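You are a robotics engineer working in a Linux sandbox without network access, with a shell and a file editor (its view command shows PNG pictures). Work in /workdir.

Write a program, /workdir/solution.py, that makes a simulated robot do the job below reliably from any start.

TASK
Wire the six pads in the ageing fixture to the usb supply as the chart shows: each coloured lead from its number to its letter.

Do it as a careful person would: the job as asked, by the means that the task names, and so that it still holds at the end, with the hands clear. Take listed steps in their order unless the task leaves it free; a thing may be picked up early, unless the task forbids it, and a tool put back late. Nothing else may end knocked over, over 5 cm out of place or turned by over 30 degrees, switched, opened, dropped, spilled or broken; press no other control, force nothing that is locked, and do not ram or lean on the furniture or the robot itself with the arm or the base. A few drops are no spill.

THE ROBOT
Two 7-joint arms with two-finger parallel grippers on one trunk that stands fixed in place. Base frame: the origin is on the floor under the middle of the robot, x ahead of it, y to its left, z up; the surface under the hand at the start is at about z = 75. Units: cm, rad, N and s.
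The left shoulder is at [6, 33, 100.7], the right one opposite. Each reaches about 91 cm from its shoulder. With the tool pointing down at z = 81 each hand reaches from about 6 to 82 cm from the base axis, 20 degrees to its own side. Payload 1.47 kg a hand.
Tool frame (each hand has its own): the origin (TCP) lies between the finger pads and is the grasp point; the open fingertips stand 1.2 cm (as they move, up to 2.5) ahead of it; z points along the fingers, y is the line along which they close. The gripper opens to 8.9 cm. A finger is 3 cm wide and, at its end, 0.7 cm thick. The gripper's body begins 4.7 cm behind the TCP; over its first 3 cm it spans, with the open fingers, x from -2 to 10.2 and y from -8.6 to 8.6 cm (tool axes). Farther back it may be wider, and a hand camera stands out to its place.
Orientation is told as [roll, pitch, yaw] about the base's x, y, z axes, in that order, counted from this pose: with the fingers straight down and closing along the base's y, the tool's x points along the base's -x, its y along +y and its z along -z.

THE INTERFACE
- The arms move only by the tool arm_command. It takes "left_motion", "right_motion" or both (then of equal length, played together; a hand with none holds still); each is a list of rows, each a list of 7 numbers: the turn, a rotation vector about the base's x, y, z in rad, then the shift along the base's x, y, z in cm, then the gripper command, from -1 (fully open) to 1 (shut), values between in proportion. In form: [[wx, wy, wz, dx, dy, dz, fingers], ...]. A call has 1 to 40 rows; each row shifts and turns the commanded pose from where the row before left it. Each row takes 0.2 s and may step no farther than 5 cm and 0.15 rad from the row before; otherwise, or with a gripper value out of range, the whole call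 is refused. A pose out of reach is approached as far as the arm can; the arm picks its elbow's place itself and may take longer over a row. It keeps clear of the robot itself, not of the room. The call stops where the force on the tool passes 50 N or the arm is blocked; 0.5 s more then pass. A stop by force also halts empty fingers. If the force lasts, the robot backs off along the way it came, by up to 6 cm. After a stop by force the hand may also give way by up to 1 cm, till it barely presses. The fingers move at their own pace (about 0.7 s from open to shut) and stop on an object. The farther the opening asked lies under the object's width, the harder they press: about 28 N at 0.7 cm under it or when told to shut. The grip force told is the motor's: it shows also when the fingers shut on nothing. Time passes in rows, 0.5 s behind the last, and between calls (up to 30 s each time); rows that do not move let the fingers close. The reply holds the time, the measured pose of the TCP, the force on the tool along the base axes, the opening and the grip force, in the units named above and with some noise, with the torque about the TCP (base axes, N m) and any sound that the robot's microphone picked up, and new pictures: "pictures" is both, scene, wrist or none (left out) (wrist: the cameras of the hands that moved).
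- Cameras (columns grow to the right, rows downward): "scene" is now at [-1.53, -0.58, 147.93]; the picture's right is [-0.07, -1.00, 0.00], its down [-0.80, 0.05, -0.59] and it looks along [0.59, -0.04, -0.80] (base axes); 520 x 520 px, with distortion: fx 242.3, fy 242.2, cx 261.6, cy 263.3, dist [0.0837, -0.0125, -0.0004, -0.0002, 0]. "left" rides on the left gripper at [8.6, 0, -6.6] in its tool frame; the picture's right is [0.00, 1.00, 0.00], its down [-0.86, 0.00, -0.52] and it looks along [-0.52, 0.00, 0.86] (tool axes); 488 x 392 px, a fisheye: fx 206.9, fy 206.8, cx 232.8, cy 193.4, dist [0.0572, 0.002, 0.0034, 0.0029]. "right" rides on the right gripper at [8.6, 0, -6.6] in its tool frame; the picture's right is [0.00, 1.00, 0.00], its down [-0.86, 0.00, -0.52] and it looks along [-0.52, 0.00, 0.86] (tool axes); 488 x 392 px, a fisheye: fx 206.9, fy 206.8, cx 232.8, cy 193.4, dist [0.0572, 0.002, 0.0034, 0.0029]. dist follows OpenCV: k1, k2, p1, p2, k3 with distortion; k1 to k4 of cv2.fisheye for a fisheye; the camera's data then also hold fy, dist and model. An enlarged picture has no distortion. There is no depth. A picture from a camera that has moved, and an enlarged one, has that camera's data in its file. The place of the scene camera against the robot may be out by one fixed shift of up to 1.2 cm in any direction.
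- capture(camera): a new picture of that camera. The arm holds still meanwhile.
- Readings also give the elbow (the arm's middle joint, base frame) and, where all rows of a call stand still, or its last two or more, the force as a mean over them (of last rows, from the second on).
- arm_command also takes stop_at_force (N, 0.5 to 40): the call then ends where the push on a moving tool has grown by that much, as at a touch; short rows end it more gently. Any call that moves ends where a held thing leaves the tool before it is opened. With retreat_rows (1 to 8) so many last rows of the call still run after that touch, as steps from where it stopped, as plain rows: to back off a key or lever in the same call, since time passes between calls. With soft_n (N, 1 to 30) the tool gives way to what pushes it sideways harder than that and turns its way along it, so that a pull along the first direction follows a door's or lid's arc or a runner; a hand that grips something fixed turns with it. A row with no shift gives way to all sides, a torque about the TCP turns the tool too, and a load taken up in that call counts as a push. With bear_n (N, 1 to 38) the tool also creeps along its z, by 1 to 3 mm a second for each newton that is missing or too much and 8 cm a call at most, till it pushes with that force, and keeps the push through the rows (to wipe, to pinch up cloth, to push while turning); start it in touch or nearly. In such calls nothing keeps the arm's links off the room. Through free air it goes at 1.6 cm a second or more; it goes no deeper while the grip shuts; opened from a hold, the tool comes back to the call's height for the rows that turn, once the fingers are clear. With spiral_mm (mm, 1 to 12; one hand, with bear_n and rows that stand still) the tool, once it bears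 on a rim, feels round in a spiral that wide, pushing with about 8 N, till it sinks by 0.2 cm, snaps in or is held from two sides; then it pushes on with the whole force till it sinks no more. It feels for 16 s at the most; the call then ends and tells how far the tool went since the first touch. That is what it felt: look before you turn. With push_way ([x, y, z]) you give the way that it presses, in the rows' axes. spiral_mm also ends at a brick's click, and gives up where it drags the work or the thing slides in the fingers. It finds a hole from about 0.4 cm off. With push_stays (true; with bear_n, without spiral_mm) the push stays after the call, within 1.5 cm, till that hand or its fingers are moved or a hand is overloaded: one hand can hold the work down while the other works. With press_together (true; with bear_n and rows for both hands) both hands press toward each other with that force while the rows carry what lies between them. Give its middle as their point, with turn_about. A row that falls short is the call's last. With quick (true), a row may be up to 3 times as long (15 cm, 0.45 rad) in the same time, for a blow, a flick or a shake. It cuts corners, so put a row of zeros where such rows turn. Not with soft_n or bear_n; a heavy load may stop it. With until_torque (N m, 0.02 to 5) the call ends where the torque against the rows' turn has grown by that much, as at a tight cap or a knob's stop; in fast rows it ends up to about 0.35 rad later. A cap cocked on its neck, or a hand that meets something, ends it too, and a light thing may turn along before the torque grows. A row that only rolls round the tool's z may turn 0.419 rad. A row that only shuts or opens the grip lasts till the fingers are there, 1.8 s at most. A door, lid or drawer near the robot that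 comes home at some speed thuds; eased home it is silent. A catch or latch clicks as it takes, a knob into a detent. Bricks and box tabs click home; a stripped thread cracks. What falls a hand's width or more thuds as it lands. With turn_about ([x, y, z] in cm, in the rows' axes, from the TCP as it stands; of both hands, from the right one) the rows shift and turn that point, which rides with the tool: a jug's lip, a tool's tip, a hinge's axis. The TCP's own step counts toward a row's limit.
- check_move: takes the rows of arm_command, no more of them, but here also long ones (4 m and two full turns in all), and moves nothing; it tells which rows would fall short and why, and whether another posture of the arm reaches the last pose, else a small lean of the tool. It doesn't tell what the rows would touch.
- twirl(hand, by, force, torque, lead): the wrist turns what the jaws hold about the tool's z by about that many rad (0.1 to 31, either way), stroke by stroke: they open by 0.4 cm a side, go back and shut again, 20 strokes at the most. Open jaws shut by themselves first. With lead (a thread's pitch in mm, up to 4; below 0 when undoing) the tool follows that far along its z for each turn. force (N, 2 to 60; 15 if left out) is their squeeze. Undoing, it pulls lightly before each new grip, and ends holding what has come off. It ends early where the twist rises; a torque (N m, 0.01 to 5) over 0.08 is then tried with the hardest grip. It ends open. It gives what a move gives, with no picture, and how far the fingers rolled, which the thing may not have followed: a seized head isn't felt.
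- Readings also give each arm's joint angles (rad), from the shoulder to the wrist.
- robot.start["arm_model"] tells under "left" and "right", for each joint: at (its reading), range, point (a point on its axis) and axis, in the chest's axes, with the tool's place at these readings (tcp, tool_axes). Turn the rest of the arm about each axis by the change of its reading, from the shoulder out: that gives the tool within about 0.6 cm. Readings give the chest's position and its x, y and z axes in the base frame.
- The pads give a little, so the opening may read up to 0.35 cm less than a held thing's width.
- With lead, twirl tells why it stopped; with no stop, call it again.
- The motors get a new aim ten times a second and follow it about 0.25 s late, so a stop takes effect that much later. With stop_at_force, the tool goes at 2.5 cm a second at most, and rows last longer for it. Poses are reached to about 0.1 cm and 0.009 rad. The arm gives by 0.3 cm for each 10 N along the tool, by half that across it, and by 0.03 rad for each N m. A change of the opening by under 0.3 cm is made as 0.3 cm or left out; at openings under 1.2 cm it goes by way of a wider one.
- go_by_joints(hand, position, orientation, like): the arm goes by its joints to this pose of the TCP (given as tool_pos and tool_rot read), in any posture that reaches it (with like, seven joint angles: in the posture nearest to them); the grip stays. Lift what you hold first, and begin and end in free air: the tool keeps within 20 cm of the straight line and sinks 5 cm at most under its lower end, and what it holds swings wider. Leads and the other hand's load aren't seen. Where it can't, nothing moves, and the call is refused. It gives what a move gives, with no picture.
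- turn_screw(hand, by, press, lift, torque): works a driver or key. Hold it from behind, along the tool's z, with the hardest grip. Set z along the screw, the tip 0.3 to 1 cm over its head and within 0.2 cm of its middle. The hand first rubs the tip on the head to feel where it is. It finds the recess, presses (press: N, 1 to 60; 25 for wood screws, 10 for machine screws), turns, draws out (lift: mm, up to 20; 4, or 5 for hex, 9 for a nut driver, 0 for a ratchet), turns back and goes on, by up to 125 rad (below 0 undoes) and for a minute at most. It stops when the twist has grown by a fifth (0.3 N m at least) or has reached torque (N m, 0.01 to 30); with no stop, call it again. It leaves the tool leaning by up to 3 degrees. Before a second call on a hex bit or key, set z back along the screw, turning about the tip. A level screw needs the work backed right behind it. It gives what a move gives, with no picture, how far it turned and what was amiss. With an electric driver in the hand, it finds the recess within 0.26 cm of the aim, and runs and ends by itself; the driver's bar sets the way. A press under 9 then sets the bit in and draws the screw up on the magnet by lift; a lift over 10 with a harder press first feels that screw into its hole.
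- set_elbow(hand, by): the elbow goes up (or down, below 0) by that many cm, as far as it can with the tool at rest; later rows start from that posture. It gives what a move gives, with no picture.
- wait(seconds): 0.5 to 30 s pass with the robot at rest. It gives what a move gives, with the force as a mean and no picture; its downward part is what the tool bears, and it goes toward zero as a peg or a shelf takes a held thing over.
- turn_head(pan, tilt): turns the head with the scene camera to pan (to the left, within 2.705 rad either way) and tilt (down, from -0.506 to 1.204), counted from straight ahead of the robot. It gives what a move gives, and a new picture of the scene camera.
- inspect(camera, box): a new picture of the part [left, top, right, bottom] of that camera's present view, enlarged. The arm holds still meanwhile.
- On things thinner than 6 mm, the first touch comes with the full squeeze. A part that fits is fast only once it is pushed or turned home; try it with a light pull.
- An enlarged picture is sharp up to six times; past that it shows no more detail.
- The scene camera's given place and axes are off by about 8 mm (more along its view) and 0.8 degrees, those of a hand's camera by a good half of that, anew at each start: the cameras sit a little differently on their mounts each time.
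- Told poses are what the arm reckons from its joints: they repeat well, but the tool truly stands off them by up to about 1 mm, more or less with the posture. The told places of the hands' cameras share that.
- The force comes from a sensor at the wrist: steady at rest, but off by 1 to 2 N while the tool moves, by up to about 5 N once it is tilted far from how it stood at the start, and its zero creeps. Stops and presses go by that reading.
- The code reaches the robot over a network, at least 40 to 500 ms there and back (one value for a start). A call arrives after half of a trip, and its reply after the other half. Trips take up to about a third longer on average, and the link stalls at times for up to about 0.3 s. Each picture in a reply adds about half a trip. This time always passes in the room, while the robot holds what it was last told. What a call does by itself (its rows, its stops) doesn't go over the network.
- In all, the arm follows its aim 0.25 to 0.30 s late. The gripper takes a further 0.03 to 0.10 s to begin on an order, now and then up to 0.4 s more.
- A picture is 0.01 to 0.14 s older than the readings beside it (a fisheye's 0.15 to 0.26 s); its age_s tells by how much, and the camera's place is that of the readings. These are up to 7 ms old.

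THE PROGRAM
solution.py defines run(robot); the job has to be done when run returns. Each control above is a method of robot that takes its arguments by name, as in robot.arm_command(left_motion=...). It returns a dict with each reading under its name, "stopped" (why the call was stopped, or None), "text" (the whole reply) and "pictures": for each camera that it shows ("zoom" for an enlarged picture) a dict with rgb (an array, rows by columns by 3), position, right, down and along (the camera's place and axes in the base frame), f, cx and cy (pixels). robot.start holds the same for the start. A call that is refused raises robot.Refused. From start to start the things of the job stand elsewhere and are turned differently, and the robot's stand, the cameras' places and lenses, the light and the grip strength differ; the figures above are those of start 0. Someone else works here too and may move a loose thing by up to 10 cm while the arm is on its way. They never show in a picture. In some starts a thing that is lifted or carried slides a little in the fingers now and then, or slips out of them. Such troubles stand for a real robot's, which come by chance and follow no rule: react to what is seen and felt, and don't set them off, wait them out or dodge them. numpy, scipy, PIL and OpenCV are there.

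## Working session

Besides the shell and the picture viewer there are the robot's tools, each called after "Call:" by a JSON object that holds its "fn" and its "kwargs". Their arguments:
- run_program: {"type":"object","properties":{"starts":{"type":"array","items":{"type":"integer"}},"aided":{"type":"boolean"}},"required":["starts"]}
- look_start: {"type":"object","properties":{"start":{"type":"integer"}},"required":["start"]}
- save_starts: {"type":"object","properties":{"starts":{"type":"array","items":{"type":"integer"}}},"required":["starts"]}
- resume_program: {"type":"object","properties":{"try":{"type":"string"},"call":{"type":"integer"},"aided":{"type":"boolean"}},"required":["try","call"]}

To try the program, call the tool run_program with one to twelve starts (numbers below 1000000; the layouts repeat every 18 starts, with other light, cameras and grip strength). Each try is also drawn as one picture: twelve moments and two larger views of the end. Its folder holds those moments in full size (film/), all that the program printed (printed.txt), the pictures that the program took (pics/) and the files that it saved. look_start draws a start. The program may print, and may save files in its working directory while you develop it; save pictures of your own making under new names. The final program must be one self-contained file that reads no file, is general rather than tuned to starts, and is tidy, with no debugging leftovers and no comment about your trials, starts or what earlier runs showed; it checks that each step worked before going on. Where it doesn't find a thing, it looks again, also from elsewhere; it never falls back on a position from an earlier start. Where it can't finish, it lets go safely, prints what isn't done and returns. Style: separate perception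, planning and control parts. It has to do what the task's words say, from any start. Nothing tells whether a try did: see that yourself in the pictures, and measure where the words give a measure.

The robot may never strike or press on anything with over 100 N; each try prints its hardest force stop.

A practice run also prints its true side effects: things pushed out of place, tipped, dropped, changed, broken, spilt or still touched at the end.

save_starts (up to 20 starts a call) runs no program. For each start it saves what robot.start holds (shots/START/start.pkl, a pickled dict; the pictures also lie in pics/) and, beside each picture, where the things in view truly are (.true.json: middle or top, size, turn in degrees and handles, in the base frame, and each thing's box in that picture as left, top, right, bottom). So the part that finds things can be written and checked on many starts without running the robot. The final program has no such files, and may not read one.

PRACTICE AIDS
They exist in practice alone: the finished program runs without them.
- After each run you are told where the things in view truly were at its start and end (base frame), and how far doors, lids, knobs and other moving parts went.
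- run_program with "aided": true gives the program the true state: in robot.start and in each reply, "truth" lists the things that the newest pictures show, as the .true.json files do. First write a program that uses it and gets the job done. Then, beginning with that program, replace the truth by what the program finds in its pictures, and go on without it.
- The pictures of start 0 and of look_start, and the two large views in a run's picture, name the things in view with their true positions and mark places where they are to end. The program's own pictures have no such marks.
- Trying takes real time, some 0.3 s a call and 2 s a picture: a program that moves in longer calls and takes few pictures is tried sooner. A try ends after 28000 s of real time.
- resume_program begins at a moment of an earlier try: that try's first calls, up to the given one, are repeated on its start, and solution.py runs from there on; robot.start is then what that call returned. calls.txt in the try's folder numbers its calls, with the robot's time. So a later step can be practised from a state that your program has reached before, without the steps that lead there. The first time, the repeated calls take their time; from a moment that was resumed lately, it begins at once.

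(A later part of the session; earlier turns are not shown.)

View /workdir/view/a.png

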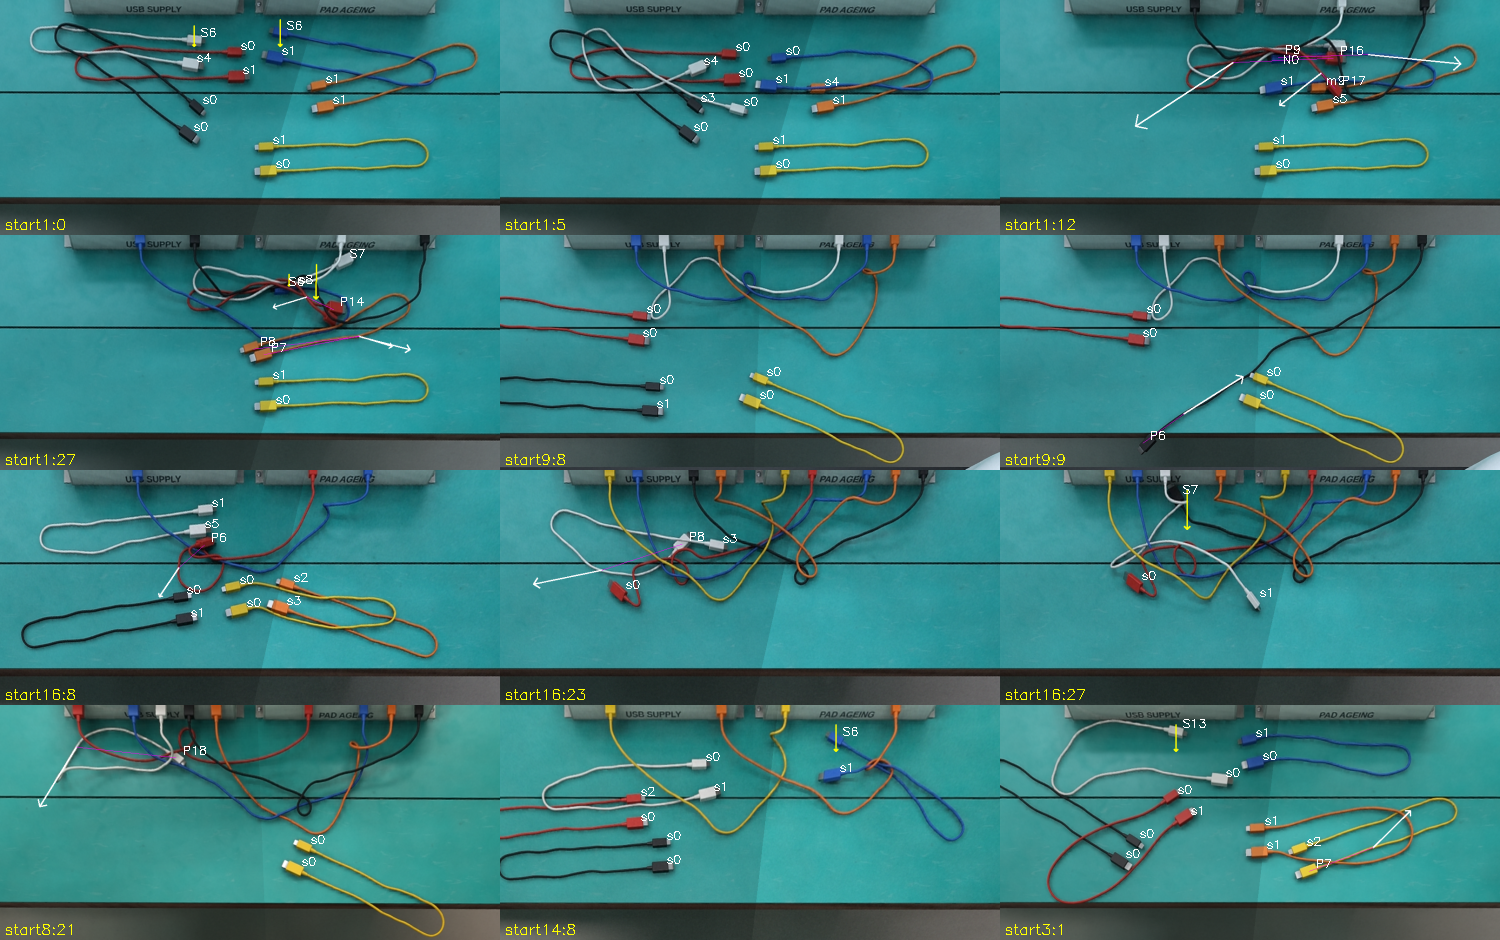

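```bash
cd /workdir && wc -l src/* && ls
```

```text
  156 src/10_camera.py
  213 src/20_bench.py
   38 src/25_calib.py
  315 src/30_plugs.py
   60 src/35_held.py
  512 src/40_plan.py
  160 src/50_control.py
   78 src/60_survey.py
  432 src/70_job.py
 1964 total
__pycache__
build.sh
cam.py
cl.py
dbg.py
dev.py
ed.py
exp1.py
exp2.py
exp3.py
exp30.py
exp31.py
exp32.py
exp4.py
exp5.py
exp6.py
exp7.py
expbase.py
gs.pkl
gs.py
gs2.py
hf.py
hv.py
lay.py
lib0.py
mont.py
ortho.py
ov.py
pics
probes.py
runs
shots
sm.py
solution.py
src
src_019
src_023
src_old
start0
survey
t1.py
t10.py
t11.py
t12.py
t13.py
t2.py
t3.py
t4.py
t5.py
t6.py
t7.py
t8.py
t9.py
view
```

```bash
cd /workdir && cat src/70_job.py
```

```text
MOST_ACTIONS = 160


class Seating:
    """Pushes a held plug into its socket by feel; tip is where its end is in the tool frame."""

    SEARCH = sorted(product((0, -0.15, 0.15), (0, 0.24, -0.24, 0.48, -0.48, 0.72)),
                    key=lambda spot: np.hypot(spot[0] / 0.08, (spot[1] - 0.03) / 0.26))

    def __init__(self, arm, held, socket):
        self.arm, self.kind, self.socket = arm, held.plug.kind, socket
        self.tip = held.centre - [self.kind.length / 2 + self.kind.tip_length, 0, 0]
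        self.level = replace(socket, roll=held.roll)
        self.forward = heading(socket.yaw)
        self.rest, self.home = arm.force, None

    def place(self):
        """How deep in the slot the plug's end is, how far to its left and over it."""
        pose = self.arm.pose
        return self.socket.offset(pose.position + pose.axes() @ self.tip)

    def aimed(self, before, aside=0.0, up=0.0):
        """The pose that has the plug's end this far before the slot, beside it and over it."""
        return self.level.shifted(-before * self.forward + aside * across(self.socket.yaw) + (up - 0.03) * UP
                                  - self.level.axes() @ self.tip)

    def bear(self, push, shift=0.0):
        """Makes the load on the plug a straight push of this size."""
        self.arm.press(push * self.forward + self.arm.force - self.rest, shift)
        log('  bear', push, self.place().round(2), (self.arm.force - self.rest).round(1), self.arm.reading('wrist_torque'), self.arm.opening, self.arm.rig.sounds) #DBG

    def touch_face(self):
        """Finds how far the plug stands out of the fingers, by a touch over the slot."""
        arm = self.arm
        if not arm.move(self.aimed(1.2, 0, 1.0), step=0.5, stop_at_force=5.0):
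            return False
        touched = arm.feel(2.8 * self.forward, 2.5, step=0.15)
        slid = self.place()[0]
        log('  touch %.2f' % slid, touched) #DBG
        self.tip = self.tip + [slid, 0, 0]
        arm.move(arm.pose.shifted(-0.3 * self.forward))
        return touched and slid > -1.0 and -self.tip[0] > FINGER_WIDTH / 2 + self.kind.tip_length - 0.05

    def push_home(self):
        """Pushes harder step by step, rocking the plug if it binds; tells whether it snapped in."""
        arm = self.arm
        for push, rock in ((15, 0), (17, 0), (19, 0), (20, 0), (20, -0.1), (21, 0.18), (22, -0.26), (24, 0)):
            if arm.rig.heard("snap"):
                return True
            if self.place()[0] > self.kind.tip_length + 0.3:
                return False
            if rock:
                arm.rock(rock * across(self.socket.yaw), self.tip)
            self.bear(push)
        return arm.rig.heard("snap") > 0

    def holds_fast(self):
        """Tries the plug with a light pull."""
        depth = self.place()[0]
        self.bear(-2.5)
        return self.place()[0] > depth - 0.2

    def press_again(self):
        """Takes hold of the seated plug once more and pushes it home, in case its latch has let go."""
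        arm = self.arm
        arm.set_opening(self.kind.width + 0.8)
        if (arm.move(self.home.withdrawn(12.0).shifted(-5.0 * self.forward), self.home.withdrawn(3.0))
                and arm.move(self.home, step=0.3, stop_at_force=3.0)):
            arm.grip(0.0)
            self.rest = arm.force
            if self.kind.is_gripped(arm.opening):
                for push in (14, 18, 21, 0):
                    self.bear(push)

    def run(self):
        """Tells whether the plug is seated; if not, it is held clear of the socket."""
        arm, jams = self.arm, 0
        if not self.touch_face():
            return False
        arm.rig.heard("snap")
        for aside, up in self.SEARCH:
            arm.settle(self.aimed(0.3, aside, up))
            self.rest = arm.force
            log('  probe', aside, up, self.place().round(2)) #DBG
            self.bear(12, -self.place()[0] * self.forward)
            entered = self.place()[0] > 0.08
            if entered and self.push_home() and self.holds_fast():
                self.home = arm.pose
                return True
            if entered or (aside, up) == (0, 0.45): arm.rig.enlarge(arm.hand, box_corners(self.socket.position - 1.5 * self.forward, (5, 3, 2))) #DBG
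            arm.press(arm.force - self.rest, -(self.place()[0] + 0.3) * self.forward)
            jams += entered
            if arm.opening < 0.5 or jams == 2 or entered and not self.touch_face():
                break
        return False


class Job:
    """Wires the leads one plug at a time, looking at the table anew before each."""

    def __init__(self, rig, bench):
        self.rig, self.bench = rig, bench
        self.tries, self.seatings = defaultdict(list), {}
        self.seam, self.unexplained_pops = None, 0

    def table_map(self, views, centre, size, step):
        table = TableMap(views, self.bench.panels, centre, size, step)
        if self.seam:
            table.erase_seam(*self.seam)
        return table

    def overview(self):
        """A map of the table from the head camera; plugs whose sockets show empty count as loose again."""
        bench, panels = self.bench, self.bench.panels
        middle = (panels[0].centre + panels[1].centre) / 2 * [1, 1, 0] + [-17, 0, TABLE_Z]
        views = [self.rig.enlarge("scene", box_corners(middle + [0, y, 0], (38, 48, 0))) for y in (-23, 23)]
        out = {(colour, kind) for colour, kind in bench.seated
               if any(bench.wiring[colour, kind] in find_slots(view, panels[kind is SMALL], 0.5) for view in views)}
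        for colour, kind in out: log('  OUT', colour, kind.name) #DBG
        bench.seated -= out
        self.unexplained_pops += self.rig.heard("pop") - len(out)
        self.seam = self.seam or self.table_map(views, middle, (42, 110), 0.08).find_seam(panels[0].yaw)
        return self.table_map(views, middle, (42, 110), 0.08)

    def plugs_in(self, table, colour, kinds):
        tried = [action.plug.centre for kind in kinds for action in self.tries[colour, kind] if isinstance(action, Grip)]
        return table.plugs(colour, kinds, tried)

    def search(self, wanted):
        """Looks along the table with the hands' cameras for plugs that the head camera doesn't see."""
        found = {}
        for hand, pose in search_poses(self.bench):
            if len(found) == len(wanted):
                break
            arm = self.rig.arms[hand]
            arm.move(pose, settle=1)
            view = self.rig.capture(hand).above(pose.position + pose.axes() @ [FINGER_WIDTH, 0.0, FINGERTIP])
            table = self.table_map([view], pose.position, (44, 44), 0.08)
            arm.park()
            found.update((plug.end, plug) for colour, kind in wanted
                         for plug in self.plugs_in(table, colour, [kind]) if plug.fit > 0.85)
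            log('  *search', [describe(p) for p in found.values()]) #DBG
        return list(found.values())

    def find_plugs(self, table):
        """The loose plugs; one that is needed and can't be found gets a stand-in at the end of its cord."""
        bench = self.bench
        plugs = [plug for colour in COLOURS for plug in self.plugs_in(table, colour, bench.loose_kinds(colour))]
        wanted = [end for end in bench.wiring if end not in bench.seated and end not in [plug.end for plug in plugs]
                  and (not plugs or len(bench.loose_kinds(end[0])) == 1)]
        plugs += self.search(wanted)
        twins = [bench.seated_plug(colour, kind.other) for colour, kind in wanted
                 if (colour, kind.other) in bench.seated and (colour, kind) not in [plug.end for plug in plugs]]
        return plugs + list(filter(None, map(table.lost_plug, twins)))

    def look_closely(self, arm, grip):
        """The grip, planned anew from the hand's own picture; None if there is none."""
        arm.set_opening(grip.opening)
        pose = look_pose(grip, self.bench)
        if not arm.move(pose.shifted([-4, 0, 3]), pose, settle=1):
            return None
        near = grip.plug.centre
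        view = self.rig.enlarge(arm.hand, box_corners(near - 2 * heading(grip.plug.yaw), (13, 13, 0)))
        table = self.table_map([view], near, (26, 26), 0.05)
        fits = [table.fit_plug(grip.plug.colour, kind, near) for kind in self.bench.loose_kinds(grip.plug.colour)]
        plug = max(fits, key=lambda plug: plug.score)
        log('  close', [describe(p) for p in fits]) #DBG
        if plug.fit < 0.4:
            return None
        around, tries = Surroundings(table, plug), self.tries[plug.end]
        purpose = MOVE if grip.only_to_move else self.bench.purpose(plug)
        grip = plan_grip(around, self.bench, [arm.hand], tries, purpose)
        return grip and replace(grip, landing=plan_landing(around, grip, self.bench, tries))

    def reach_round(self, arm, grip):
        """Brings the open fingers to just over the plug; among other cords they come in shut."""
        hover = grip.hover()
        landing = grip.landing or hover
        arm.set_opening(0.0 if grip.landing else grip.opening)
        if not arm.move(landing.withdrawn(5.0), landing.withdrawn(1.5 if grip.landing else 0.5), step=3.0):
            return False
        if grip.landing:
            arm.feel(landing.position - arm.pose.position, 2.5, step=0.25)
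            show(arm, '  landed %.2f' % (arm.pose.position[2] - landing.position[2])) #DBG
            hover = hover.shifted(max(arm.pose.position[2] - landing.position[2], 0.0) * UP)
            if not arm.move(hover, step=0.3, stop_at_force=3.0):
                show(arm, '  entry failed') #DBG
                return False
            arm.grip(grip.opening)
        arm.settle(hover.withdrawn(0.0 if grip.landing else 0.4))
        return True

    def take(self, arm, grip):
        """Lowers the fingers round the plug and shuts them; gives the width of what they hold."""
        if not self.reach_round(arm, grip):
            return 0.0
        onto_table = grip.pose.roll != 0
        pose = grip.pose.withdrawn(-0.15 * onto_table)
        if grip.entry.any():
            arm.feel(pose.position + grip.entry - arm.pose.position, 2.5, step=0.2)
            show(arm, '  entered %.2f' % (arm.pose.position[2] - grip.pose.position[2])) #DBG
            rise = max(arm.pose.position[2] - grip.pose.position[2], 0.0) + 0.1 * onto_table
            if not arm.move(grip.pose.shifted(rise * UP), step=0.25, stop_at_force=4.0):
                show(arm, '  slide failed') #DBG
                return 0.0
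        arm.feel(pose.position - arm.pose.position, 2.5, step=0.2)
        show(arm, '  down %.2f' % (arm.pose.position[2] - grip.pose.position[2])) #DBG
        if arm.pose.position[2] > grip.pose.position[2] + 0.4:
            arm.move(arm.pose.withdrawn(0.12))
        arm.grip(0.0)
        show(arm, '  grip') #DBG
        if arm.opening > grip.plug.kind.width + 0.14 and not onto_table:
            arm.grip(arm.opening + 0.7)
            arm.settle(arm.pose.withdrawn(0.25))
            arm.grip(0.0)
            show(arm, '  high') #DBG
        return arm.opening

    def let_go(self, arm):
        """Opens and draws back; away from the boxes the fingers spread, so that nothing stays wedged in them."""
        if arm.fingers > 0:
            arm.grip(max(arm.opening + 0.7, 1.3))
        if self.bench.gap(arm.pose.position) > ROOM + 1.5:
            arm.move(arm.pose.withdrawn(0.9))
            arm.grip(4.6)
        arm.move(arm.pose.withdrawn(5.0), step=1.5)

    def carry(self, arm, poses):
        """Carries the held lead through the poses, giving way to a snag; tells whether it got there."""
        width = arm.opening
        for pose in poses:
            arrived = (arm.move(pose, step=0.5, stop_at_force=3.5)
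                       or abs(arm.opening - width) < 0.2 and arm.move(pose, step=0.25, stop_at_force=3.5))
            show(arm, '  carried') #DBG
            if not arrived or abs(arm.opening - width) > 0.2:
                return False
        return True

    def lay_down(self, arm, held, table):
        """Lays the held plug on a free spot, or failing that on the table below."""
        goal = plan_laying(arm.hand, arm.pose, held, table, self.bench)
        if goal is None or not self.carry(arm, carry_path(arm.pose, goal, self.bench)):
            here = carry_path(arm.pose, arm.pose, self.bench)[0]
            goal = replace(here, position=here.position * [1, 1, 0] + (TABLE_Z + FINGERTIP) * UP)
        if arm.opening > 0.5:
            arm.move(goal.shifted(1.2 * UP), step=0.5, stop_at_force=3.0)
            arm.feel((goal.position[2] - arm.pose.position[2]) * UP, 2.5, step=0.2)
        show(arm, '  laid') #DBG

    def sweep(self, arm, sweep):
        """Brings the shut fingertips straight down behind a plug and draws it out from the box."""
        arm.set_opening(0.0)
        if (arm.move(sweep.pose.withdrawn(12.0).shifted(2.0 * UP), sweep.pose.withdrawn(6.0).shifted(3.0 * UP))
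                and arm.move(sweep.pose.shifted(2.0 * UP), step=0.5, stop_at_force=4.0)):
            arm.settle(sweep.pose.shifted(1.3 * UP))
            arm.feel(-1.5 * UP, 2.5, step=0.2)
            show(arm, '  down %.2f' % (arm.pose.position[2] - sweep.pose.position[2])) #DBG
            if arm.pose.position[2] < sweep.pose.position[2] + 0.6:
                arm.move(arm.pose.shifted(sweep.way), step=0.3, stop_at_force=8.0)
                show(arm, '  swept') #DBG
                arm.move(arm.pose.shifted(0.6 * self.bench.forward))
        arm.move(arm.pose.shifted(2.0 * UP), arm.pose.withdrawn(8.0), step=1.5)

    def pull(self, arm, pull):
        """Grips a cord and draws its plug along the table."""
        arm.set_opening(CORD + 1.4)
        if arm.move(pull.pose.withdrawn(12.0).shifted([-3, 0, 0]), pull.pose.withdrawn(6.0), pull.pose.withdrawn(2.0)):
            arm.settle(pull.pose.withdrawn(0.9))
            arm.feel(-1.05 * UP, 2.5, step=0.2)
            show(arm, '  down %.2f' % (arm.pose.position[2] - pull.pose.position[2])) #DBG
            arm.grip(0.0)
            show(arm, '  grip') #DBG
            if abs(arm.opening - CORD) < 0.16:
                self.carry(arm, [arm.pose.withdrawn(0.6), pull.goal.withdrawn(1.3), pull.goal.withdrawn(0.3)])
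        self.let_go(arm)

    def examine(self, arm, held):
        """The hold, with the plug's roll; the opening tells it where the plug is held square."""
        kind, pose = held.plug.kind, arm.pose
        if -0.14 < arm.opening - kind.width < 0.055:
            return replace(held, roll=0.0)
        if arm.opening < kind.height + 0.08:
            return replace(held, roll=np.pi / 2)
        view = self.rig.enlarge(arm.hand, pose.position + box_corners(held.centre, (7, 4, 3)) @ pose.axes().T)
        roll = held_roll(view, pose, held, arm.opening) #DBG
        log('  *roll%d' % round(np.degrees(roll))) #DBG
        keep(view, hand=arm.hand, pose=pose.vector(), held=held.centre, flipped=held.flipped, colour=held.plug.colour, kind=kind.name, error=self.rig.errors[arm.hand], width=arm.opening) #DBG
        return replace(held, roll=held_roll(view, pose, held, arm.opening))

    def hand_over(self, giver, held):
        """Passes a plug to the other hand in the air; gives that hand's hold, or None."""
        taker = self.rig.arms[OTHER[giver.hand]]
        offer, take, taken = plan_handover(giver.hand, held, self.bench)
        upright = replace(offer, roll=0.0)
        if not self.carry(giver, carry_path(giver.pose, upright, self.bench)[:2] + [upright, offer]):
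            return None
        giver.settle(offer)
        taker.set_opening(3.6)
        if taker.move(take.withdrawn(15.0), take.withdrawn(5.0)) and taker.move(take, step=0.3, stop_at_force=3.0):
            taker.settle(take)
            taker.grip(0.0)
        show(taker, '  *passed') #DBG
        passed = held.plug.kind.is_gripped(taker.opening)
        leaving, staying = (giver, taker) if passed else (taker, giver)
        leaving.grip(3.0)
        leaving.move(leaving.pose.withdrawn(12.0), step=1.5)
        leaving.park()
        self.carry(staying, [replace(staying.pose, roll=0.0)])
        return taken if passed else None

    def seat(self, arm, held):
        """Carries the held plug to its socket and pushes it home; tells whether it is seated."""
        plug, bench = held.plug, self.bench
        seating = Seating(arm, held, bench.socket(*plug.end))
        fits = abs(held.roll) < 0.2 or abs(held.roll) < 0.9 and bench.is_clear(seating.aimed(-plug.kind.tip_length), 0.01)
        if not (fits and self.carry(arm, carry_path(arm.pose, seating.aimed(1.2), bench)) and seating.run()):
            if abs(held.roll) > 0.2:
                bench.rolled.add(plug.end)
            return False
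        bench.rolled.discard(plug.end)
        bench.seated.add(plug.end)
        self.seatings[plug.end] = seating
        panel = bench.panels[plug.kind is SMALL]
        panel.centre = panel.centre + 0.6 * (held.roll == 0) * seating.place()[1] * across(panel.yaw)
        return True

    def lift(self, arm, grip):
        """Lifts a gripped plug; gives the hold, and whether that is sure enough to go on with."""
        plug, taken = grip.plug, arm.pose
        freed = taken.withdrawn(0.3).shifted(grip.escape + 0.15 * np.linalg.norm(grip.escape) * UP)
        lifted = self.carry(arm, [freed, freed.withdrawn(CARRY_Z - freed.position[2])])
        held = Held(plug, (plug.centre - taken.position) @ taken.axes() * [1, 0, 1],
                    np.cos(taken.yaw - plug.yaw) < 0)
        if lifted:
            held = self.examine(arm, held)
            standing = span_across(plug.kind, taken.roll - held.roll + np.pi / 2)
            held.centre[2] -= (standing - plug.kind.height) / 2
        return held, lifted and taken.position[2] < grip.pose.position[2] + 0.45

    def deliver(self, arm, grip, table):
        """Takes a gripped plug to its socket, or else to where that will be easier."""
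        held, sure = self.lift(arm, grip)
        if sure and grip.purpose == PASS:
            taken = self.hand_over(arm, held)
            sure = taken is not None
            if sure:
                arm = self.rig.arms[OTHER[arm.hand]]
                held = self.examine(arm, taken)
        if not (sure and grip.purpose != MOVE and self.seat(arm, held)) and arm.opening > 0.5:
            self.lay_down(arm, held, table)
        return arm

    def handle(self, arm, grip, table):
        """Takes hold of a plug and does with it what the grip is for."""
        plug, width = grip.plug, self.take(arm, grip)
        if plug.kind.is_gripped(width):
            if width < plug.kind.width - 0.14:
                self.bench.rolled.add(plug.end)
            elif width < plug.kind.width + 0.14:
                self.bench.rolled.discard(plug.end)
            if grip.purpose in (MOVE, self.bench.purpose(plug)):
                arm = self.deliver(arm, grip, table)
        self.let_go(arm)

    def perform(self, action, planner):
        """Carries out an action, or the better one that a closer look at the plug suggests."""
        if isinstance(action, Grip):
            planned, grip = action, self.look_closely(self.rig.arms[action.hand], action)
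            action = grip if grip and grip.cost < EASY else cheapest([grip, planner.dislodge(planned.plug)])
            if not isinstance(action, Grip):
                self.tries[planned.plug.end].append(planned)
                self.rig.park()
            if action is None:
                return
            log('  plan', describe(action)) #DBG
        arm = self.rig.arms[action.hand]
        if isinstance(action, Grip):
            self.handle(arm, action, planner.table)
        elif isinstance(action, Pull):
            self.pull(arm, action)
        else:
            self.sweep(arm, action)
        self.tries[action.plug.end].append(action)
        self.rig.park()

    def press_all_again(self):
        for seating in self.seatings.values():
            seating.press_again()
            self.let_go(seating.arm)
            self.rig.park()
        self.unexplained_pops = 0

    def run(self):
        bench, idle = self.bench, 0
        for _ in range(MOST_ACTIONS):
            if self.rig.readings['time'] > TIME_CAP: break #DBG
            table = self.overview()
            if len(bench.seated) == len(bench.wiring):
                if self.unexplained_pops <= 0:
                    return
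                log('  *again') #DBG
                self.press_all_again()
                continue
            planner = Planner(table, self.find_plugs(table), bench, self.tries)
            action = planner.next_action()
            idle = 0 if action else idle + 1
            if idle == 3:
                raise Unfinished("no way was found to get at a plug")
            if action:
                log('%.0f' % self.rig.readings['time'], 'seated', len(bench.seated), 'seen', len(planner.plugs), describe(action)) #DBG
                self.perform(action, planner)
        raise Unfinished("too many tries were needed")

    def missing(self):
        return [f"the {colour} lead's {kind.name} plug" for colour, kind in self.bench.wiring
                if (colour, kind) not in self.bench.seated]


def run(robot):
    rig, job = Rig(robot), None
    try:
        rig.park()
        panels, wide = survey_panels(rig)
        wiring, views = survey_chart(rig, panels, wide)
        job = Job(rig, Bench(calibrate(rig, panels, views), wiring))
        job.run()
    except (Unfinished, robot.Refused) as trouble:
        print(f"Not done ({trouble}). Not plugged in:", ", ".join(job.missing()) if job else "all leads")
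        for arm in rig.arms.values() if job else ():
            job.let_go(arm)
        rig.park()
    finish(job) #DBG
```

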